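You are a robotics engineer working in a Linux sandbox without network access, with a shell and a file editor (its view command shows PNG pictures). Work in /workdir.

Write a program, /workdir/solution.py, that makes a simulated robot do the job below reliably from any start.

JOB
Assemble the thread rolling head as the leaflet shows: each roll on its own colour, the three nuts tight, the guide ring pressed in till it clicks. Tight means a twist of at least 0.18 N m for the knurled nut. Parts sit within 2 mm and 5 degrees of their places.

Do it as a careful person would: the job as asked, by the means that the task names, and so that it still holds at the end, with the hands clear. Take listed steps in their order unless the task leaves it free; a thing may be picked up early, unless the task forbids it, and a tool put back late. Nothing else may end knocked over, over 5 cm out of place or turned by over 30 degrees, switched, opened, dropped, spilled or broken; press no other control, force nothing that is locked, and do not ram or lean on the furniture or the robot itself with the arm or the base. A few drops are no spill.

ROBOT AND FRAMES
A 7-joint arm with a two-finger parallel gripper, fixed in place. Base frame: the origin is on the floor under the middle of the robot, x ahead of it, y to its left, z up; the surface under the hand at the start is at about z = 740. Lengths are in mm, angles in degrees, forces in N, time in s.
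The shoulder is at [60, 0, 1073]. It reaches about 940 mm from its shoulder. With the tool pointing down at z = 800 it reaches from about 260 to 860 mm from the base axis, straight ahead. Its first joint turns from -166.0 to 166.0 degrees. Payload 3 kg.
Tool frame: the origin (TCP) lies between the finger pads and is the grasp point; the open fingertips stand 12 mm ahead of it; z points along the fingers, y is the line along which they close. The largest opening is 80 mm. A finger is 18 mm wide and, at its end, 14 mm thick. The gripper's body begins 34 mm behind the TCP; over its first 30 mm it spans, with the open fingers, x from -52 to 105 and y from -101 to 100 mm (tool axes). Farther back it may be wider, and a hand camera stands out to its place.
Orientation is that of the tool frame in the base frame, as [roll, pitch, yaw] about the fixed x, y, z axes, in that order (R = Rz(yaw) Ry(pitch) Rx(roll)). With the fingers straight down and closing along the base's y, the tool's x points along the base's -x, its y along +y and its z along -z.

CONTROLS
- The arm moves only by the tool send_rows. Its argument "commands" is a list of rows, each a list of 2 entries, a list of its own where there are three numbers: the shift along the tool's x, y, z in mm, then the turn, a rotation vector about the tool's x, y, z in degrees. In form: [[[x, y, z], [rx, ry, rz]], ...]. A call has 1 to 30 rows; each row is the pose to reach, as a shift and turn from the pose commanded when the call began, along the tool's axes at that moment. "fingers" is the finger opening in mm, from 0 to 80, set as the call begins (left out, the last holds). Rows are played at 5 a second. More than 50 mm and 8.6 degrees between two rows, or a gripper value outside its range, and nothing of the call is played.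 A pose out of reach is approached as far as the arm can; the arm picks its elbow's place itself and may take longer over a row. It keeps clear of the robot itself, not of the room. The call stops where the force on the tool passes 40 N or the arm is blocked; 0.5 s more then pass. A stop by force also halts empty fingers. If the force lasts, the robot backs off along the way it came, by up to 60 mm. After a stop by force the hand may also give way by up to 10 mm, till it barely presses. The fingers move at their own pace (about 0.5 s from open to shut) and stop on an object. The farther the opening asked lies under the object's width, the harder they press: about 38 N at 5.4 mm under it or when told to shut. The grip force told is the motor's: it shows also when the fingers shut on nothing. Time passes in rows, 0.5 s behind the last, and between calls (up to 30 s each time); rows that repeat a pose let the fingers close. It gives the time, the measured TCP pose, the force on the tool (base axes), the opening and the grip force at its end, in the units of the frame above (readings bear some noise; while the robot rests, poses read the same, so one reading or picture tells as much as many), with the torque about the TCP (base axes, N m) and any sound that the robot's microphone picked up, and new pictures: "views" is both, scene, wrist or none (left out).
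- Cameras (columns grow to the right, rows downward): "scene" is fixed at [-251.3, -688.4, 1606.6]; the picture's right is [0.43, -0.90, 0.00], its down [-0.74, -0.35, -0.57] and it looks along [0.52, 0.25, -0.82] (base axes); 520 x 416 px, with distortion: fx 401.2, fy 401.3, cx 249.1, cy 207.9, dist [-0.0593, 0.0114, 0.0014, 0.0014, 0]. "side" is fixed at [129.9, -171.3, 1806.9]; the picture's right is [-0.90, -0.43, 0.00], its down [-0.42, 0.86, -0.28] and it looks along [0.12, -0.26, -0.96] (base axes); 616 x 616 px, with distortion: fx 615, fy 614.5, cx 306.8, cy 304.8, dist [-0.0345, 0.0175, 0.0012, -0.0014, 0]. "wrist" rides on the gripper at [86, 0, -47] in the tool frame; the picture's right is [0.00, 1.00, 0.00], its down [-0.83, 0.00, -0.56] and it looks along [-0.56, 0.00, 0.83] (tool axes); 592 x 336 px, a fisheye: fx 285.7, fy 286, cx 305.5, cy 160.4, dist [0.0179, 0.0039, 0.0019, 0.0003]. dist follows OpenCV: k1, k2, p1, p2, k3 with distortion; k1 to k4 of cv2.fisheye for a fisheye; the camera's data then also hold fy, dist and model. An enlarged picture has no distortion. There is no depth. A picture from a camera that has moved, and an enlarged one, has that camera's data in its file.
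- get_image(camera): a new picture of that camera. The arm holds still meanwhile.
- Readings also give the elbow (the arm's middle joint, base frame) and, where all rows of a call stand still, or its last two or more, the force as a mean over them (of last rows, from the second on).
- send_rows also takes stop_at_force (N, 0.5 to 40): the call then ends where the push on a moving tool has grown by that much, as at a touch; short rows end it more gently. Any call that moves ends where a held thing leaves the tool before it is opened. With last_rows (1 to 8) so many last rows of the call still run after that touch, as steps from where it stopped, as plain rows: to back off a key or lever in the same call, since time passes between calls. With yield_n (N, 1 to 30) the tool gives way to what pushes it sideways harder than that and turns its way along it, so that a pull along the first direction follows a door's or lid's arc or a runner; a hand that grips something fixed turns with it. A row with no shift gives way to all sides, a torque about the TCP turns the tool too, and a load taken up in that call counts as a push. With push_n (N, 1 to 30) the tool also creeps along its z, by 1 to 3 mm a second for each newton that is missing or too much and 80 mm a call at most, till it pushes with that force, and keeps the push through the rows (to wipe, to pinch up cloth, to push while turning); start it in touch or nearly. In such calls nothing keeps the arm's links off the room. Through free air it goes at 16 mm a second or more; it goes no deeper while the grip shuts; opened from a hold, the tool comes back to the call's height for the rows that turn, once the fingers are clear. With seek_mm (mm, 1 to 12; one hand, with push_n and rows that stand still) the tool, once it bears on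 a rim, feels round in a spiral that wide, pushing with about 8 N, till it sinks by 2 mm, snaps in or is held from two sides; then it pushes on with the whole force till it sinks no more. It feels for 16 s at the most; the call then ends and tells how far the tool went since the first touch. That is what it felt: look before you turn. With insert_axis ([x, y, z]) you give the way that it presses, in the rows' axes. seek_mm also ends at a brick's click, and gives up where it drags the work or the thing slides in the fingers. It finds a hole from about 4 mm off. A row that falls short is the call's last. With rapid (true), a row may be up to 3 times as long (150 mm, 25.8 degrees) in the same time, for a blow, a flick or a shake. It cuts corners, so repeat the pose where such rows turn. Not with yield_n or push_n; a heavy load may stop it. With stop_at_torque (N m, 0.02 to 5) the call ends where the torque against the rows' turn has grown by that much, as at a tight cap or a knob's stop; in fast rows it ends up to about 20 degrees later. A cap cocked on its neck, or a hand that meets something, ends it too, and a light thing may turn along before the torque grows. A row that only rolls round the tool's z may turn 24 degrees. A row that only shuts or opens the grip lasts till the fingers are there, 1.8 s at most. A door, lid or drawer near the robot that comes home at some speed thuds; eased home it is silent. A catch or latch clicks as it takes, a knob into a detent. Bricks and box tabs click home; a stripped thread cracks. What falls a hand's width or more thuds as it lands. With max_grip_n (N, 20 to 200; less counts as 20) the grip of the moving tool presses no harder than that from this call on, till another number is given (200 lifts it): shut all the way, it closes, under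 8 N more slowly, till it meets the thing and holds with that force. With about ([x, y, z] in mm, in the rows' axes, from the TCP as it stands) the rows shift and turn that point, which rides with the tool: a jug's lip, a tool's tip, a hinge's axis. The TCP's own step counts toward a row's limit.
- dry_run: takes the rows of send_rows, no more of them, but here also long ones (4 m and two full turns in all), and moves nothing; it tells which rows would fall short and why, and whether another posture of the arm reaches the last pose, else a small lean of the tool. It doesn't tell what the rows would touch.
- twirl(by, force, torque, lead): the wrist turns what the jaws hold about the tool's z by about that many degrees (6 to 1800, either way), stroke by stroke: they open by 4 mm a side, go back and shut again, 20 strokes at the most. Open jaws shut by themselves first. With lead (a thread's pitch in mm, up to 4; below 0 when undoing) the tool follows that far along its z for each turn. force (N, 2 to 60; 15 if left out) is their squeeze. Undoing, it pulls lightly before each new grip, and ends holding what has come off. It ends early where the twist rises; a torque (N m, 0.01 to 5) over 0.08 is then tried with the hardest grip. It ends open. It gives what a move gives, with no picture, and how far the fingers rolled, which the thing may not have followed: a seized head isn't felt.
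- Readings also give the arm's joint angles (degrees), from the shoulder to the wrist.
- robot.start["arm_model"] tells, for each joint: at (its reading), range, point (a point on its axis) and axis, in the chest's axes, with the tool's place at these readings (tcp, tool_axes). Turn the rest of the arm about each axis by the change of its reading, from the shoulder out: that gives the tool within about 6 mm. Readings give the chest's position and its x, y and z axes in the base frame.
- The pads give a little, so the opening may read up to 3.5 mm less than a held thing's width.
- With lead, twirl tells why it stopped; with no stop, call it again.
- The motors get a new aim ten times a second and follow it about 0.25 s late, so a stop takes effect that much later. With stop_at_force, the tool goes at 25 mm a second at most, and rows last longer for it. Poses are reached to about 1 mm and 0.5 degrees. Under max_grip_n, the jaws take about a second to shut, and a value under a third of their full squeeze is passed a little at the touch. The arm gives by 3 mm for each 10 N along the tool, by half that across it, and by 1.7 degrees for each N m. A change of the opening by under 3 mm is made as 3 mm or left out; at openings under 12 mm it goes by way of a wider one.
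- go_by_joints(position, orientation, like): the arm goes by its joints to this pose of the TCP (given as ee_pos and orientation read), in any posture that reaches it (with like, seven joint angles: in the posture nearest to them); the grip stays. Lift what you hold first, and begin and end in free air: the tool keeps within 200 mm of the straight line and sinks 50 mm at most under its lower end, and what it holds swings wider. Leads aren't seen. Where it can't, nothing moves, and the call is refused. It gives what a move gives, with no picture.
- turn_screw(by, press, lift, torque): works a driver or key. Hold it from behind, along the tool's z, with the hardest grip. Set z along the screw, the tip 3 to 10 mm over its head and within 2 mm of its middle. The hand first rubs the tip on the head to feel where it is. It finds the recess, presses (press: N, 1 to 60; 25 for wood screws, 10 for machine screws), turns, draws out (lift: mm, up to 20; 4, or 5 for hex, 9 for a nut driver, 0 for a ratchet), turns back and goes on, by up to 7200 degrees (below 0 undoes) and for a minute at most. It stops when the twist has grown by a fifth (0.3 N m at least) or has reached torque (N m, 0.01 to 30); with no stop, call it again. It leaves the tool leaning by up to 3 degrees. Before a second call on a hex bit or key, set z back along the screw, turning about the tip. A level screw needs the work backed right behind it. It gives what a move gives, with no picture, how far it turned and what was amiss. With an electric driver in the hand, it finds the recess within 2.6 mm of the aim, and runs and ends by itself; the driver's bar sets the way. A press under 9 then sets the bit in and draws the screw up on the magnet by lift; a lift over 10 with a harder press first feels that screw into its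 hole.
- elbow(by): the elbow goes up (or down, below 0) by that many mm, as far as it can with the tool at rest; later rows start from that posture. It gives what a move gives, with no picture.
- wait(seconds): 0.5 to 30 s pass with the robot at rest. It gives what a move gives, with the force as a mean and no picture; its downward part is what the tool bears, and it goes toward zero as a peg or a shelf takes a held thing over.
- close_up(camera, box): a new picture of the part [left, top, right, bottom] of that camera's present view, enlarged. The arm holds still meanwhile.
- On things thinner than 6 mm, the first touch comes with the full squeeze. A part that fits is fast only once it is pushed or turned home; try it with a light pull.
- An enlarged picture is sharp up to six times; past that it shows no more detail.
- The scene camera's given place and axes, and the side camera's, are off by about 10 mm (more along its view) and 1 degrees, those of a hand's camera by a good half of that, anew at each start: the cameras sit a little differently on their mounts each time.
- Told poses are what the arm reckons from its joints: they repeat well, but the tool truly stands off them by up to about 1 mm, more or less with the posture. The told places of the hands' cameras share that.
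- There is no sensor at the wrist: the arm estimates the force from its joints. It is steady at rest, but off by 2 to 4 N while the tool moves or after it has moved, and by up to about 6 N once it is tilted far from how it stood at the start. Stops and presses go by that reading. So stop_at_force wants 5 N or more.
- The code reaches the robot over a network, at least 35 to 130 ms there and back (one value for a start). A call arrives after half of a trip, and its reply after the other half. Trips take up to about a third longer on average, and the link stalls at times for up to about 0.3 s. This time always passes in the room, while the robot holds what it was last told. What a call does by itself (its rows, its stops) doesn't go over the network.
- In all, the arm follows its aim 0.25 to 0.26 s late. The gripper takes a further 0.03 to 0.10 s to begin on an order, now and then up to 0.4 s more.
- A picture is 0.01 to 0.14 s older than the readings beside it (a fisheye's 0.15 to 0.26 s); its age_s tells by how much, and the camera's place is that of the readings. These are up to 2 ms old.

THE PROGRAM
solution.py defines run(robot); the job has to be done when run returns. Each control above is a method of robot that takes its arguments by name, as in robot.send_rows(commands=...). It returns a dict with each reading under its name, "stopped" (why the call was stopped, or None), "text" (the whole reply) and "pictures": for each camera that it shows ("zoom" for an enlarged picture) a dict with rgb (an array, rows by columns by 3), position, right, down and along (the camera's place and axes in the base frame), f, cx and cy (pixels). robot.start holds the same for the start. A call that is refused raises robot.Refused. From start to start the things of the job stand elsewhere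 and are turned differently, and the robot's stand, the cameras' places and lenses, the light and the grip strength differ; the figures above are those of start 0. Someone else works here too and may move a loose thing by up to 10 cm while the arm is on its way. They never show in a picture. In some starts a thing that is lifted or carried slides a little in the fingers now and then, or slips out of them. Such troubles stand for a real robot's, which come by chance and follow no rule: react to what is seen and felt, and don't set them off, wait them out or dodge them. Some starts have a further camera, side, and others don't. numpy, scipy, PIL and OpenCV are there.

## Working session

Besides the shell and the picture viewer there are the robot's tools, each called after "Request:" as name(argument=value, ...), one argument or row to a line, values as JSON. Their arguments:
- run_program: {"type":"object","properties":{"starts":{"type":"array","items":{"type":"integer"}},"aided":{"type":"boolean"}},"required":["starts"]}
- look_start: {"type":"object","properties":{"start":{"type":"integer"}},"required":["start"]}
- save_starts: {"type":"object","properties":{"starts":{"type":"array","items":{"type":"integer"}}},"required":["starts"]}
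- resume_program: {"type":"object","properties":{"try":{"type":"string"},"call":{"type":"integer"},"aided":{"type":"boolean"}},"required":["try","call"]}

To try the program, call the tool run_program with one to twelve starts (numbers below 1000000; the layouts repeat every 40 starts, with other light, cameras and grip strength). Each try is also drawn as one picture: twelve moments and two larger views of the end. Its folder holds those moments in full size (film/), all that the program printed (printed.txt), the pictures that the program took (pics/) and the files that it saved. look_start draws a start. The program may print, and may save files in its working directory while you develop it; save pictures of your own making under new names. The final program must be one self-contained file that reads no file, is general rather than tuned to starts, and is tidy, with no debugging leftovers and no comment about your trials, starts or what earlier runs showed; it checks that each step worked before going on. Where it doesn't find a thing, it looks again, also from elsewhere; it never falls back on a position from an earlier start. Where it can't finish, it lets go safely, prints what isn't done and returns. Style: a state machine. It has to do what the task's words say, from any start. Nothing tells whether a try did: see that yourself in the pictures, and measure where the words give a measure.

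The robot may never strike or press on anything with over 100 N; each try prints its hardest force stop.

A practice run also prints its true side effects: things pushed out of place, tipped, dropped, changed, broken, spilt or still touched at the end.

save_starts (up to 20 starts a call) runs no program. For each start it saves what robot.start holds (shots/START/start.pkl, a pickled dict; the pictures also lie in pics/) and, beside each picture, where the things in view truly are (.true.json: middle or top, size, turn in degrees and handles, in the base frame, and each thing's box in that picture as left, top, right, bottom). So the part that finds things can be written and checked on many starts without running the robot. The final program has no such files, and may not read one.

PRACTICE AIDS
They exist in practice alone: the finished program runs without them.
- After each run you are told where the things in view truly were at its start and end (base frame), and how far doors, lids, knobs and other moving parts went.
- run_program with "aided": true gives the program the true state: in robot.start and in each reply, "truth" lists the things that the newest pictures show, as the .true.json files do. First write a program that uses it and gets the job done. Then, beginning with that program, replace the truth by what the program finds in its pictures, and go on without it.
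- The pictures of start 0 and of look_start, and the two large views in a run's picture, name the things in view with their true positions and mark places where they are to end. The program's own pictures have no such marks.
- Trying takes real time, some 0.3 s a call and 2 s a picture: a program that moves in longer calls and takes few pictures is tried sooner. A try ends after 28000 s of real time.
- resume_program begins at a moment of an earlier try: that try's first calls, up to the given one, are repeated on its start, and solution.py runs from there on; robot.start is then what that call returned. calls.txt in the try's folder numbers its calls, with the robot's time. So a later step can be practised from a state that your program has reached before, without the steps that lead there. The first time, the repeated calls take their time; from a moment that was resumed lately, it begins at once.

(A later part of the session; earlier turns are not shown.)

Request:
run_program(
  starts=[6,7,8,9,10,11,12,13,14,15,16,18],
  aided=true,
)

```text
start 6: the program ran to its end; ended at 952 s after 504 calls; force stops 0; side effects: none; picture: runs/016_start6/film.png
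truly, at the start (base frame, mm): roll spindle middle [453.0, -68.0, 763.0], turned -137.0 degrees; bronze bush middle [538.0, 193.0, 753.0], turned -102.0 degrees; red thread roll middle [301.0, -164.0, 753.0], turned 5.0 degrees; spacer sleeve middle [413.0, -421.0, 753.0], turned -79.0 degrees; roll spindle middle [477.0, 118.0, 763.0], turned -123.0 degrees; bronze bush middle [624.0, -26.0, 753.0], turned 0.0 degrees; yellow thread roll middle [308.0, -53.0, 753.0], turned 6.0 degrees; spacer sleeve middle [318.0, -498.0, 753.0], turned 149.0 degrees; roll spindle middle [539.0, -61.0, 763.0], turned 3.0 degrees; bronze bush middle [364.0, -92.0, 753.0], turned -140.0 degrees; blue thread roll middle [630.0, -230.0, 753.0], turned 75.0 degrees; spacer sleeve middle [642.0, -523.0, 753.0], turned 128.0 degrees; head plate middle [593.0, -414.0, 748.0], turned -99.0 degrees; knurled nut middle [401.0, -359.0, 748.0], turned -37.0 degrees; knurled nut middle [727.0, -522.0, 748.0], turned -68.0 degrees; knurled nut middle [493.0, -330.0, 748.0], turned 109.0 degrees
truly, at the end (base frame, mm): roll spindle middle [467.0, -190.0, 820.0], turned -51.0 degrees; bronze bush middle [517.0, -162.0, 823.0], turned -147.0 degrees; red thread roll middle [467.0, -190.0, 823.0], turned -63.0 degrees; spacer sleeve middle [474.0, -235.0, 823.0], turned 11.0 degrees; roll spindle middle [517.0, -162.0, 820.0], turned -159.0 degrees; bronze bush middle [516.0, -218.0, 823.0], turned -6.0 degrees; yellow thread roll middle [517.0, -162.0, 823.0], turned 26.0 degrees; spacer sleeve middle [552.0, -191.0, 823.0], turned -170.0 degrees; roll spindle middle [516.0, -219.0, 820.0], turned 93.0 degrees; bronze bush middle [467.0, -190.0, 823.0], turned 139.0 degrees; blue thread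 roll middle [516.0, -218.0, 823.0], turned -55.0 degrees; spacer sleeve middle [474.0, -145.0, 823.0], turned 88.0 degrees; head plate middle [509.0, -190.0, 845.0], turned -90.0 degrees; knurled nut middle [552.0, -190.0, 852.0], turned -39.0 degrees; knurled nut middle [474.0, -145.0, 852.0], turned -125.0 degrees; knurled nut middle [474.0, -235.0, 852.0], turned 11.0 degrees
relay c71 t124 bronze bush
insert: the bronze bush does not go in
relay c127 t234 red thread roll
  ! 141 carry [399.7, -247.2, 935.7] 0.0 stopped in row 10: the held thing left the tool; the commanded pose i
search c143 t266 red thread roll
relay c178 t338 yellow thread roll
relay c404 t776 knurled nut
END steps left 0

start 7: the program ran to its end; ended at 872 s after 469 calls; force stops 0; side effects: none; picture: runs/016_start7/film.png
truly, at the start (base frame, mm): roll spindle middle [429.0, 526.0, 763.0], turned -178.0 degrees; bronze bush middle [292.0, 389.0, 753.0], turned -177.0 degrees; red thread roll middle [396.0, 363.0, 753.0], turned -35.0 degrees; spacer sleeve middle [415.0, 189.0, 753.0], turned 129.0 degrees; roll spindle middle [364.0, 217.0, 763.0], turned 8.0 degrees; bronze bush middle [486.0, 483.0, 753.0], turned 161.0 degrees; yellow thread roll middle [327.0, 585.0, 753.0], turned 157.0 degrees; spacer sleeve middle [611.0, 336.0, 753.0], turned -67.0 degrees; roll spindle middle [474.0, 412.0, 763.0], turned -138.0 degrees; bronze bush middle [348.0, 273.0, 753.0], turned -140.0 degrees; blue thread roll middle [179.0, 448.0, 753.0], turned -11.0 degrees; spacer sleeve middle [571.0, -43.0, 753.0], turned 48.0 degrees; head plate middle [488.0, 88.0, 748.0], turned 24.0 degrees; knurled nut middle [806.0, 22.0, 748.0], turned 108.0 degrees; knurled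 nut middle [690.0, -84.0, 748.0], turned -118.0 degrees; knurled nut middle [704.0, 64.0, 748.0], turned -58.0 degrees
truly, at the end (base frame, mm): roll spindle middle [515.0, 287.0, 819.0], turned 168.0 degrees; bronze bush middle [515.0, 287.0, 823.0], turned 144.0 degrees; red thread roll middle [500.0, 232.0, 823.0], turned -52.0 degrees; spacer sleeve middle [560.0, 292.0, 823.0], turned 144.0 degrees; roll spindle middle [500.0, 232.0, 820.0], turned -8.0 degrees; bronze bush middle [555.0, 247.0, 823.0], turned 152.0 degrees; yellow thread roll middle [515.0, 287.0, 823.0], turned -169.0 degrees; spacer sleeve middle [536.0, 205.0, 823.0], turned 38.0 degrees; roll spindle middle [555.0, 246.0, 819.0], turned -159.0 degrees; bronze bush middle [500.0, 232.0, 823.0], turned -75.0 degrees; blue thread roll middle [555.0, 246.0, 823.0], turned -60.0 degrees; spacer sleeve middle [473.0, 268.0, 823.0], turned -162.0 degrees; head plate middle [515.0, 258.0, 845.0], turned 75.0 degrees; knurled nut middle [560.0, 291.0, 852.0], turned 109.0 degrees; knurled nut middle [473.0, 268.0, 852.0], turned -134.0 degrees; knurled nut middle [537.0, 204.0, 852.0], turned -55.0 degrees
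  ! 89 carry [381.0, 363.4, 934.4] 0.0 stopped in row 10: the held thing left the tool; the commanded pose is 
search c91 t156 bronze bush
  ! 139 carry [327.1, 585.0, 895.0] 0.0 stopped in row 5: the held thing left the tool; the commanded pose is 
search c141 t249 yellow thread roll
relay c163 t298 spacer sleeve
  ! 370 carry [642.7, 67.5, 935.8] 0.0 stopped in row 13: the held thing left the tool; the commanded pose is 
search c372 t698 knurled nut
END steps left 0

start 8: the program ran to its end; ended at 961 s after 508 calls; force stops 0; side effects: head nut0 is still touched; picture: runs/016_start8/film.png
truly, at the start (base frame, mm): roll spindle middle [567.0, 493.0, 763.0], turned 158.0 degrees; bronze bush middle [421.0, 437.0, 753.0], turned -112.0 degrees; red thread roll middle [359.0, 561.0, 753.0], turned 42.0 degrees; spacer sleeve middle [502.0, 486.0, 753.0], turned 140.0 degrees; roll spindle middle [614.0, 470.0, 763.0], turned -119.0 degrees; bronze bush middle [341.0, 366.0, 753.0], turned 33.0 degrees; yellow thread roll middle [490.0, 308.0, 753.0], turned 49.0 degrees; spacer sleeve middle [823.0, 182.0, 753.0], turned 69.0 degrees; roll spindle middle [265.0, 597.0, 763.0], turned -13.0 degrees; bronze bush middle [425.0, 286.0, 753.0], turned 122.0 degrees; blue thread roll middle [635.0, 190.0, 753.0], turned -49.0 degrees; spacer sleeve middle [815.0, -44.0, 753.0], turned 31.0 degrees; head plate middle [823.0, 306.0, 748.0], turned -132.0 degrees; knurled nut middle [756.0, 62.0, 748.0], turned -152.0 degrees; knurled nut middle [555.0, 253.0, 748.0], turned -172.0 degrees; knurled nut middle [699.0, 249.0, 748.0], turned -86.0 degrees
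truly, at the end (base frame, mm): roll spindle middle [662.0, 352.0, 820.0], turned -127.0 degrees; bronze bush middle [662.0, 352.0, 823.0], turned -138.0 degrees; red thread roll middle [606.0, 337.0, 823.0], turned 37.0 degrees; spacer sleeve middle [643.0, 311.0, 823.0], turned 154.0 degrees; roll spindle middle [606.0, 337.0, 819.0], turned -159.0 degrees; bronze bush middle [621.0, 393.0, 823.0], turned 3.0 degrees; yellow thread roll middle [621.0, 393.0, 823.0], turned 89.0 degrees; spacer sleeve middle [666.0, 397.0, 823.0], turned 79.0 degrees; roll spindle middle [621.0, 393.0, 820.0], turned -141.0 degrees; bronze bush middle [606.0, 337.0, 823.0], turned 172.0 degrees; blue thread roll middle [662.0, 352.0, 823.0], turned -49.0 degrees; spacer sleeve middle [579.0, 374.0, 823.0], turned 1.0 degrees; head plate middle [632.0, 353.0, 845.0], turned -165.0 degrees; knurled nut middle [580.0, 374.0, 878.0], turned 49.0 degrees; knurled nut middle [643.0, 310.0, 852.0], turned 154.0 degrees; knurled nut middle [666.0, 397.0, 852.0], turned 177.0 degrees
align: the knurled nut is not seen in the fingers
relay c482 t918 knurled nut
align: the knurled nut is not seen in the fingers
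align: the knurled nut is not seen in the fingers
relay c497 t942 knurled nut
align: the knurled nut is not seen in the fingers
Not done; still to be fitted: knurled nut, guide ring
END steps left 2

start 9: the program ran to its end; ended at 939 s after 465 calls; force stops 0; side effects: none; picture: runs/016_start9/film.png
truly, at the start (base frame, mm): roll spindle middle [282.0, 706.0, 763.0], turned -81.0 degrees; bronze bush middle [468.0, 598.0, 753.0], turned 120.0 degrees; red thread roll middle [197.0, 412.0, 753.0], turned 39.0 degrees; spacer sleeve middle [427.0, 625.0, 753.0], turned -81.0 degrees; roll spindle middle [368.0, 644.0, 763.0], turned -76.0 degrees; bronze bush middle [9.0, 766.0, 753.0], turned -69.0 degrees; yellow thread roll middle [-14.0, 663.0, 753.0], turned 79.0 degrees; spacer sleeve middle [535.0, 144.0, 753.0], turned -89.0 degrees; roll spindle middle [279.0, 769.0, 763.0], turned -155.0 degrees; bronze bush middle [87.0, 488.0, 753.0], turned -118.0 degrees; blue thread roll middle [140.0, 564.0, 753.0], turned 154.0 degrees; spacer sleeve middle [379.0, 306.0, 753.0], turned 15.0 degrees; head plate middle [468.0, 397.0, 748.0], turned -52.0 degrees; knurled nut middle [289.0, 357.0, 748.0], turned 70.0 degrees; knurled nut middle [363.0, 428.0, 748.0], turned -162.0 degrees; knurled nut middle [400.0, 169.0, 748.0], turned -166.0 degrees
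truly, at the end (base frame, mm): roll spindle middle [343.0, 529.0, 820.0], turned -61.0 degrees; bronze bush middle [288.0, 514.0, 823.0], turned 160.0 degrees; red thread roll middle [288.0, 514.0, 823.0], turned 32.0 degrees; spacer sleeve middle [325.0, 488.0, 823.0], turned -56.0 degrees; roll spindle middle [288.0, 514.0, 820.0], turned 157.0 degrees; bronze bush middle [303.0, 570.0, 823.0], turned -138.0 degrees; yellow thread roll middle [303.0, 570.0, 823.0], turned 48.0 degrees; spacer sleeve middle [391.0, 472.0, 748.0], turned 180.0 degrees; roll spindle middle [303.0, 570.0, 819.0], turned 30.0 degrees; bronze bush middle [343.0, 529.0, 823.0], turned -124.0 degrees; blue thread roll middle [343.0, 530.0, 823.0], turned 164.0 degrees; spacer sleeve middle [347.0, 575.0, 823.0], turned -3.0 degrees; head plate middle [468.0, 397.0, 748.0], turned -52.0 degrees; knurled nut middle [289.0, 357.0, 748.0], turned 70.0 degrees; knurled nut middle [363.0, 428.0, 748.0], turned -162.0 degrees; knurled nut middle [400.0, 169.0, 748.0], turned -166.0 degrees
search c358 t722 spacer sleeve
approach: there is no room to take the spacer sleeve
search c392 t790 spacer sleeve
search: no spacer sleeve is seen
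search c432 t869 spacer sleeve
approach: there is no room to take the spacer sleeve
Not done; still to be fitted: spacer sleeve, head plate, knurled nut, knurled nut, knurled nut, guide ring
END steps left 6

start 10: the program ran to its end; ended at 811 s after 439 calls; force stops 1, the hardest at 40 N; side effects: none; picture: runs/016_start10/film.png
truly, at the start (base frame, mm): roll spindle middle [482.0, 113.0, 763.0], turned 121.0 degrees; bronze bush middle [620.0, 239.0, 753.0], turned 25.0 degrees; red thread roll middle [495.0, 20.0, 753.0], turned 76.0 degrees; spacer sleeve middle [447.0, -293.0, 753.0], turned 47.0 degrees; roll spindle middle [681.0, 73.0, 763.0], turned -83.0 degrees; bronze bush middle [434.0, 11.0, 753.0], turned -19.0 degrees; yellow thread roll middle [364.0, 150.0, 753.0], turned -54.0 degrees; spacer sleeve middle [672.0, -544.0, 753.0], turned 62.0 degrees; roll spindle middle [681.0, -248.0, 763.0], turned -116.0 degrees; bronze bush middle [626.0, -75.0, 753.0], turned -37.0 degrees; blue thread roll middle [391.0, -165.0, 753.0], turned 83.0 degrees; spacer sleeve middle [504.0, -371.0, 753.0], turned 104.0 degrees; head plate middle [650.0, -431.0, 748.0], turned -7.0 degrees; knurled nut middle [368.0, -282.0, 748.0], turned -23.0 degrees; knurled nut middle [415.0, -438.0, 748.0], turned 154.0 degrees; knurled nut middle [358.0, -445.0, 748.0], turned -85.0 degrees
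truly, at the end (base frame, mm): roll spindle middle [567.0, -161.0, 819.0], turned 86.0 degrees; bronze bush middle [567.0, -161.0, 823.0], turned -19.0 degrees; red thread roll middle [517.0, -190.0, 823.0], turned 16.0 degrees; spacer sleeve middle [524.0, -235.0, 823.0], turned 92.0 degrees; roll spindle middle [566.0, -218.0, 820.0], turned -113.0 degrees; bronze bush middle [566.0, -218.0, 823.0], turned -39.0 degrees; yellow thread roll middle [567.0, -161.0, 823.0], turned -64.0 degrees; spacer sleeve middle [525.0, -145.0, 823.0], turned -178.0 degrees; roll spindle middle [517.0, -190.0, 820.0], turned 116.0 degrees; bronze bush middle [517.0, -190.0, 823.0], turned -13.0 degrees; blue thread roll middle [566.0, -218.0, 823.0], turned 69.0 degrees; spacer sleeve middle [602.0, -190.0, 823.0], turned 154.0 degrees; head plate middle [545.0, -182.0, 845.0], turned 30.0 degrees; knurled nut middle [524.0, -235.0, 852.0], turned -14.0 degrees; knurled nut middle [602.0, -190.0, 852.0], turned 156.0 degrees; knurled nut middle [524.0, -145.0, 852.0], turned -81.0 degrees
  ! 139 insert [567.2, -160.4, 848.0] 50.8 stopped in row 1: the force on the tool passed its limit at 40 N (t
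relay c171 t316 spacer sleeve
END steps left 0

start 11: the program ran to its end; ended at 789 s after 426 calls; force stops 0; side effects: none; picture: runs/016_start11/film.png
truly, at the start (base frame, mm): roll spindle middle [239.0, 484.0, 763.0], turned -116.0 degrees; bronze bush middle [415.0, 528.0, 753.0], turned 66.0 degrees; red thread roll middle [286.0, 360.0, 753.0], turned -63.0 degrees; spacer sleeve middle [428.0, 206.0, 753.0], turned 66.0 degrees; roll spindle middle [207.0, 733.0, 763.0], turned 85.0 degrees; bronze bush middle [229.0, 634.0, 753.0], turned 168.0 degrees; yellow thread roll middle [212.0, 556.0, 753.0], turned -31.0 degrees; spacer sleeve middle [671.0, 182.0, 753.0], turned -142.0 degrees; roll spindle middle [281.0, 466.0, 763.0], turned -174.0 degrees; bronze bush middle [125.0, 699.0, 753.0], turned 76.0 degrees; blue thread roll middle [102.0, 548.0, 753.0], turned -65.0 degrees; spacer sleeve middle [369.0, 288.0, 753.0], turned -29.0 degrees; head plate middle [640.0, 319.0, 748.0], turned 102.0 degrees; knurled nut middle [522.0, 247.0, 748.0], turned -67.0 degrees; knurled nut middle [792.0, 110.0, 748.0], turned 90.0 degrees; knurled nut middle [668.0, 48.0, 748.0], turned -150.0 degrees
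truly, at the end (base frame, mm): roll spindle middle [485.0, 388.0, 819.0], turned -142.0 degrees; bronze bush middle [430.0, 372.0, 823.0], turned -153.0 degrees; red thread roll middle [430.0, 372.0, 823.0], turned -18.0 degrees; spacer sleeve middle [489.0, 433.0, 823.0], turned 60.0 degrees; roll spindle middle [444.0, 428.0, 820.0], turned 55.0 degrees; bronze bush middle [485.0, 388.0, 823.0], turned 118.0 degrees; yellow thread roll middle [444.0, 427.0, 823.0], turned -37.0 degrees; spacer sleeve middle [403.0, 409.0, 823.0], turned -11.0 degrees; roll spindle middle [429.0, 373.0, 819.0], turned 157.0 degrees; bronze bush middle [444.0, 427.0, 823.0], turned 16.0 degrees; blue thread roll middle [485.0, 387.0, 823.0], turned -124.0 degrees; spacer sleeve middle [466.0, 345.0, 823.0], turned 22.0 degrees; head plate middle [444.0, 399.0, 845.0], turned 75.0 degrees; knurled nut middle [466.0, 346.0, 852.0], turned -114.0 degrees; knurled nut middle [402.0, 409.0, 852.0], turned 66.0 degrees; knurled nut middle [489.0, 433.0, 852.0], turned -138.0 degrees
END steps left 0

start 12: the program ran to its end; ended at 1241 s after 641 calls; force stops 0; side effects: none; picture: runs/016_start12/film.png
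truly, at the start (base frame, mm): roll spindle middle [637.0, -150.0, 763.0], turned -169.0 degrees; bronze bush middle [476.0, 236.0, 753.0], turned -160.0 degrees; red thread roll middle [405.0, -271.0, 753.0], turned -70.0 degrees; spacer sleeve middle [377.0, -216.0, 753.0], turned 77.0 degrees; roll spindle middle [552.0, -1.0, 763.0], turned 129.0 degrees; bronze bush middle [674.0, -200.0, 753.0], turned 63.0 degrees; yellow thread roll middle [714.0, 34.0, 753.0], turned 66.0 degrees; spacer sleeve middle [449.0, -142.0, 753.0], turned 151.0 degrees; roll spindle middle [770.0, 56.0, 763.0], turned -147.0 degrees; bronze bush middle [449.0, -76.0, 753.0], turned 170.0 degrees; blue thread roll middle [475.0, 82.0, 753.0], turned -100.0 degrees; spacer sleeve middle [359.0, -486.0, 753.0], turned 54.0 degrees; head plate middle [573.0, -370.0, 748.0], turned 63.0 degrees; knurled nut middle [456.0, -401.0, 748.0], turned 78.0 degrees; knurled nut middle [411.0, -546.0, 748.0], turned 23.0 degrees; knurled nut middle [389.0, -647.0, 748.0], turned -127.0 degrees
truly, at the end (base frame, mm): roll spindle middle [517.0, -190.0, 819.0], turned 176.0 degrees; bronze bush middle [567.0, -161.0, 823.0], turned 156.0 degrees; red thread roll middle [517.0, -190.0, 823.0], turned -101.0 degrees; spacer sleeve middle [524.0, -235.0, 823.0], turned 152.0 degrees; roll spindle middle [567.0, -218.0, 820.0], turned 104.0 degrees; bronze bush middle [517.0, -190.0, 823.0], turned -176.0 degrees; yellow thread roll middle [567.0, -161.0, 823.0], turned 79.0 degrees; spacer sleeve middle [524.0, -145.0, 823.0], turned 116.0 degrees; roll spindle middle [567.0, -162.0, 820.0], turned 34.0 degrees; bronze bush middle [567.0, -218.0, 823.0], turned -175.0 degrees; blue thread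 roll middle [567.0, -218.0, 823.0], turned -130.0 degrees; spacer sleeve middle [602.0, -191.0, 823.0], turned 94.0 degrees; head plate middle [546.0, -182.0, 845.0], turned 30.0 degrees; knurled nut middle [524.0, -235.0, 852.0], turned 78.0 degrees; knurled nut middle [524.0, -145.0, 852.0], turned 134.0 degrees; knurled nut middle [602.0, -190.0, 852.0], turned -117.0 degrees
search c325 t649 spacer sleeve
insert: the spacer sleeve does not go in
relay c343 t696 spacer sleeve
  ! 449 carry [595.6, -234.6, 934.8] 0.0 stopped in row 18: the held thing left the tool; the commanded pose i
search c451 t892 knurled nut
relay c539 t1057 knurled nut
search c544 t1070 knurled nut
END steps left 0

start 13: the program ran to its end; ended at 807 s after 442 calls; force stops 0; side effects: none; picture: runs/016_start13/film.png
truly, at the start (base frame, mm): roll spindle middle [567.0, 512.0, 763.0], turned -64.0 degrees; bronze bush middle [627.0, 315.0, 753.0], turned 51.0 degrees; red thread roll middle [354.0, 435.0, 753.0], turned -135.0 degrees; spacer sleeve middle [663.0, 46.0, 753.0], turned 29.0 degrees; roll spindle middle [394.0, 723.0, 763.0], turned 76.0 degrees; bronze bush middle [404.0, 641.0, 753.0], turned 29.0 degrees; yellow thread roll middle [203.0, 545.0, 753.0], turned 81.0 degrees; spacer sleeve middle [434.0, 228.0, 753.0], turned 106.0 degrees; roll spindle middle [471.0, 205.0, 763.0], turned 95.0 degrees; bronze bush middle [340.0, 375.0, 753.0], turned 26.0 degrees; blue thread roll middle [499.0, 95.0, 753.0], turned -168.0 degrees; spacer sleeve middle [706.0, 85.0, 753.0], turned 68.0 degrees; head plate middle [607.0, 207.0, 748.0], turned 136.0 degrees; knurled nut middle [766.0, 217.0, 748.0], turned 61.0 degrees; knurled nut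 middle [701.0, 10.0, 748.0], turned -33.0 degrees; knurled nut middle [624.0, -3.0, 748.0], turned 49.0 degrees
truly, at the end (base frame, mm): roll spindle middle [520.0, 352.0, 820.0], turned -34.0 degrees; bronze bush middle [465.0, 338.0, 823.0], turned 31.0 degrees; red thread roll middle [465.0, 337.0, 823.0], turned -60.0 degrees; spacer sleeve middle [437.0, 375.0, 823.0], turned 20.0 degrees; roll spindle middle [479.0, 393.0, 819.0], turned 35.0 degrees; bronze bush middle [479.0, 392.0, 823.0], turned -11.0 degrees; yellow thread roll middle [479.0, 392.0, 823.0], turned 75.0 degrees; spacer sleeve middle [502.0, 310.0, 823.0], turned 151.0 degrees; roll spindle middle [465.0, 337.0, 820.0], turned 70.0 degrees; bronze bush middle [520.0, 352.0, 823.0], turned 51.0 degrees; blue thread roll middle [520.0, 352.0, 823.0], turned -153.0 degrees; spacer sleeve middle [525.0, 397.0, 823.0], turned 88.0 degrees; head plate middle [490.0, 352.0, 845.0], turned -165.0 degrees; knurled nut middle [501.0, 310.0, 852.0], turned 49.0 degrees; knurled nut middle [438.0, 374.0, 852.0], turned -50.0 degrees; knurled nut middle [525.0, 397.0, 852.0], turned 58.0 degrees
relay c53 t88 roll spindle
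END steps left 0

start 14: the program ran to its end; ended at 817 s after 446 calls; force stops 0; side effects: none; picture: runs/016_start14/film.png
truly, at the start (base frame, mm): roll spindle middle [623.0, 425.0, 763.0], turned -141.0 degrees; bronze bush middle [780.0, 122.0, 753.0], turned 44.0 degrees; red thread roll middle [783.0, 285.0, 753.0], turned -8.0 degrees; spacer sleeve middle [579.0, -174.0, 753.0], turned -115.0 degrees; roll spindle middle [650.0, 523.0, 763.0], turned -90.0 degrees; bronze bush middle [472.0, 338.0, 753.0], turned -5.0 degrees; yellow thread roll middle [519.0, 468.0, 753.0], turned 179.0 degrees; spacer sleeve middle [525.0, -285.0, 753.0], turned 29.0 degrees; roll spindle middle [839.0, 368.0, 763.0], turned 158.0 degrees; bronze bush middle [486.0, 229.0, 753.0], turned -46.0 degrees; blue thread roll middle [799.0, 188.0, 753.0], turned -107.0 degrees; spacer sleeve middle [605.0, -16.0, 753.0], turned 97.0 degrees; head plate middle [497.0, 79.0, 748.0], turned -89.0 degrees; knurled nut middle [548.0, -49.0, 748.0], turned -138.0 degrees; knurled nut middle [652.0, -35.0, 748.0], turned -12.0 degrees; knurled nut middle [780.0, -288.0, 748.0], turned 30.0 degrees
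truly, at the end (base frame, mm): roll spindle middle [617.0, 110.0, 820.0], turned -165.0 degrees; bronze bush middle [617.0, 110.0, 823.0], turned -70.0 degrees; red thread roll middle [617.0, 111.0, 823.0], turned 8.0 degrees; spacer sleeve middle [703.0, 110.0, 823.0], turned -115.0 degrees; roll spindle middle [666.0, 139.0, 820.0], turned -121.0 degrees; bronze bush middle [666.0, 139.0, 823.0], turned -53.0 degrees; yellow thread roll middle [666.0, 140.0, 823.0], turned 159.0 degrees; spacer sleeve middle [624.0, 156.0, 823.0], turned 160.0 degrees; roll spindle middle [667.0, 82.0, 819.0], turned -92.0 degrees; bronze bush middle [667.0, 81.0, 823.0], turned -91.0 degrees; blue thread roll middle [667.0, 81.0, 823.0], turned -72.0 degrees; spacer sleeve middle [625.0, 65.0, 823.0], turned 87.0 degrees; head plate middle [659.0, 110.0, 845.0], turned -90.0 degrees; knurled nut middle [702.0, 110.0, 852.0], turned -152.0 degrees; knurled nut middle [624.0, 65.0, 852.0], turned -70.0 degrees; knurled nut middle [624.0, 155.0, 852.0], turned 67.0 degrees
relay c41 t76 roll spindle
approach: the bronze bush is not where it was
search c104 t196 bronze bush
END steps left 0

start 15: the program ran to its end; ended at 869 s after 478 calls; force stops 1, the hardest at 40 N; side effects: none; picture: runs/016_start15/film.png
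truly, at the start (base frame, mm): roll spindle middle [273.0, 371.0, 763.0], turned 123.0 degrees; bronze bush middle [583.0, 399.0, 753.0], turned -171.0 degrees; red thread roll middle [360.0, 361.0, 753.0], turned 84.0 degrees; spacer sleeve middle [466.0, 143.0, 753.0], turned -28.0 degrees; roll spindle middle [295.0, 434.0, 763.0], turned -159.0 degrees; bronze bush middle [294.0, 502.0, 753.0], turned -83.0 degrees; yellow thread roll middle [158.0, 437.0, 753.0], turned -118.0 degrees; spacer sleeve middle [474.0, 82.0, 753.0], turned -19.0 degrees; roll spindle middle [434.0, 335.0, 763.0], turned 61.0 degrees; bronze bush middle [181.0, 562.0, 753.0], turned 62.0 degrees; blue thread roll middle [322.0, 225.0, 753.0], turned 163.0 degrees; spacer sleeve middle [472.0, 21.0, 753.0], turned -118.0 degrees; head plate middle [667.0, 95.0, 748.0], turned 92.0 degrees; knurled nut middle [718.0, -87.0, 748.0], turned -117.0 degrees; knurled nut middle [811.0, 146.0, 748.0], turned 108.0 degrees; knurled nut middle [559.0, -64.0, 748.0], turned 77.0 degrees
truly, at the end (base frame, mm): roll spindle middle [555.0, 246.0, 819.0], turned 87.0 degrees; bronze bush middle [500.0, 231.0, 823.0], turned -91.0 degrees; red thread roll middle [500.0, 231.0, 823.0], turned 94.0 degrees; spacer sleeve middle [537.0, 205.0, 823.0], turned -3.0 degrees; roll spindle middle [515.0, 286.0, 819.0], turned 171.0 degrees; bronze bush middle [555.0, 246.0, 823.0], turned -117.0 degrees; yellow thread roll middle [515.0, 287.0, 823.0], turned -128.0 degrees; spacer sleeve middle [560.0, 292.0, 823.0], turned -3.0 degrees; roll spindle middle [500.0, 231.0, 819.0], turned 116.0 degrees; blue thread roll middle [555.0, 247.0, 823.0], turned 148.0 degrees; spacer sleeve middle [473.0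, 269.0, 823.0], turned -158.0 degrees; head plate middle [515.0, 257.0, 845.0], turned 75.0 degrees; knurled nut middle [473.0, 268.0, 852.0], turned -132.0 degrees; knurled nut middle [537.0, 204.0, 852.0], turned 94.0 degrees; knurled nut middle [560.0, 291.0, 852.0], turned 76.0 degrees; flanged guide ring middle [523.0, 255.0, 854.0], turned -37.0 degrees
approach: the bronze bush is not where it was
search c107 t189 bronze bush
relay c115 t203 bronze bush
search c121 t218 bronze bush
approach: the yellow thread roll is not where it was
search c164 t296 yellow thread roll
relay c186 t340 spacer sleeve
END steps left 0

start 16: the program ran to its end; ended at 918 s after 493 calls; force stops 0; side effects: none; picture: runs/016_start16/film.png
truly, at the start (base frame, mm): roll spindle middle [564.0, 517.0, 763.0], turned 47.0 degrees; bronze bush middle [384.0, 382.0, 753.0], turned 80.0 degrees; red thread roll middle [370.0, 481.0, 753.0], turned 133.0 degrees; spacer sleeve middle [847.0, 133.0, 753.0], turned 169.0 degrees; roll spindle middle [448.0, 294.0, 763.0], turned -168.0 degrees; bronze bush middle [499.0, 285.0, 753.0], turned -22.0 degrees; yellow thread roll middle [301.0, 523.0, 753.0], turned -140.0 degrees; spacer sleeve middle [637.0, 311.0, 753.0], turned -141.0 degrees; roll spindle middle [607.0, 531.0, 763.0], turned -28.0 degrees; bronze bush middle [235.0, 467.0, 753.0], turned -75.0 degrees; blue thread roll middle [444.0, 187.0, 753.0], turned -111.0 degrees; spacer sleeve middle [632.0, 54.0, 753.0], turned -162.0 degrees; head plate middle [577.0, 228.0, 748.0], turned 44.0 degrees; knurled nut middle [702.0, 160.0, 748.0], turned -170.0 degrees; knurled nut middle [726.0, 96.0, 748.0], turned 2.0 degrees; knurled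 nut middle [879.0, 190.0, 748.0], turned -41.0 degrees
truly, at the end (base frame, mm): roll spindle middle [555.0, 388.0, 819.0], turned -113.0 degrees; bronze bush middle [556.0, 387.0, 823.0], turned 122.0 degrees; red thread roll middle [500.0, 373.0, 823.0], turned 108.0 degrees; spacer sleeve middle [474.0, 410.0, 823.0], turned 103.0 degrees; roll spindle middle [500.0, 373.0, 819.0], turned -162.0 degrees; bronze bush middle [500.0, 373.0, 823.0], turned 150.0 degrees; yellow thread roll middle [516.0, 428.0, 823.0], turned -110.0 degrees; spacer sleeve middle [537.0, 346.0, 823.0], turned -178.0 degrees; roll spindle middle [515.0, 428.0, 820.0], turned 31.0 degrees; bronze bush middle [515.0, 428.0, 823.0], turned -119.0 degrees; blue thread roll middle [556.0, 388.0, 823.0], turned -111.0 degrees; spacer sleeve middle [561.0, 433.0, 823.0], turned -142.0 degrees; head plate middle [515.0, 399.0, 845.0], turned 75.0 degrees; knurled nut middle [537.0, 346.0, 852.0], turned -177.0 degrees; knurled nut middle [560.0, 433.0, 852.0], turned 9.0 degrees; knurled nut middle [473.0, 409.0, 852.0], turned -84.0 degrees
relay c88 t174 bronze bush
align: the bronze bush is not seen in the fingers
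align: the bronze bush is not seen in the fingers
relay c103 t200 bronze bush
align: the bronze bush is not seen in the fingers
relay c216 t416 spacer sleeve
relay c393 t744 knurled nut
END steps left 0

start 18: the program ran to its end; ended at 957 s after 488 calls; force stops 1, the hardest at 40 N; side effects: none; picture: runs/016_start18/film.png
truly, at the start (base frame, mm): roll spindle middle [423.0, 560.0, 763.0], turned -24.0 degrees; bronze bush middle [355.0, 599.0, 753.0], turned 98.0 degrees; red thread roll middle [525.0, 469.0, 753.0], turned -81.0 degrees; spacer sleeve middle [367.0, 445.0, 753.0], turned 119.0 degrees; roll spindle middle [707.0, 547.0, 763.0], turned 131.0 degrees; bronze bush middle [439.0, 510.0, 753.0], turned 91.0 degrees; yellow thread roll middle [527.0, 586.0, 753.0], turned 9.0 degrees; spacer sleeve middle [362.0, 147.0, 753.0], turned -50.0 degrees; roll spindle middle [412.0, 316.0, 763.0], turned -78.0 degrees; bronze bush middle [380.0, 384.0, 753.0], turned -25.0 degrees; blue thread roll middle [691.0, 482.0, 753.0], turned -93.0 degrees; spacer sleeve middle [454.0, 122.0, 753.0], turned -107.0 degrees; head plate middle [639.0, 153.0, 748.0], turned -57.0 degrees; knurled nut middle [604.0, 11.0, 748.0], turned -23.0 degrees; knurled nut middle [498.0, 191.0, 748.0], turned 24.0 degrees; knurled nut middle [751.0, -5.0, 748.0], turned -4.0 degrees
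truly, at the end (base frame, mm): roll spindle middle [567.0, 282.0, 819.0], turned -54.0 degrees; bronze bush middle [567.0, 339.0, 823.0], turned 138.0 degrees; red thread roll middle [517.0, 311.0, 823.0], turned -75.0 degrees; spacer sleeve middle [603.0, 310.0, 823.0], turned 44.0 degrees; roll spindle middle [567.0, 339.0, 820.0], turned 116.0 degrees; bronze bush middle [567.0, 282.0, 823.0], turned 70.0 degrees; yellow thread roll middle [567.0, 339.0, 823.0], turned -30.0 degrees; spacer sleeve middle [525.0, 355.0, 823.0], turned 25.0 degrees; roll spindle middle [517.0, 310.0, 819.0], turned -28.0 degrees; bronze bush middle [517.0, 310.0, 823.0], turned -65.0 degrees; blue thread roll middle [567.0, 282.0, 823.0], turned -138.0 degrees; spacer sleeve middle [524.0, 266.0, 823.0], turned -81.0 degrees; head plate middle [546.0, 303.0, 845.0], turned 150.0 degrees; knurled nut middle [524.0, 265.0, 852.0], turned -22.0 degrees; knurled nut middle [509.0, 184.0, 753.0], turned 63.0 degrees; knurled nut middle [602.0, 310.0, 852.0], turned 3.0 degrees
search c414 t806 knurled nut
approach: there is no room to take the knurled nut
search c421 t824 knurled nut
search: no knurled nut is seen
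search c455 t893 knurled nut
search: no knurled nut is seen
Not done; still to be fitted: knurled nut, guide ring
END steps left 2
```

```bash
cd /workdir && ls && wc -l src/*.py
```

```text
body.py
build.py
cal0.pkl
cal1.py
cal2.py
dim.py
dim2.py
dim3.py
dim4.py
hand.py
kin.py
lib.py
mont.py
pics
res.py
runs
sh.py
shots
solution.py
src
src_old
start0
t_app.py
t_cal.py
t_chk.py
t_cmd.py
t_det.py
t_det2.py
t_det3.py
t_hand.py
t_j.py
t_show.py
t_stat.py
v
  109 src/a_head.py
  194 src/b_vision.py
  322 src/c_parts.py
  183 src/d_bench.py
  154 src/e_arm.py
  603 src/f_machine.py
   50 src/x1.py
   26 src/x2.py
   20 src/x3.py
   50 src/xbase.py
   61 src/xvis.py
  109 src/z_dev.py
 1881 total
```

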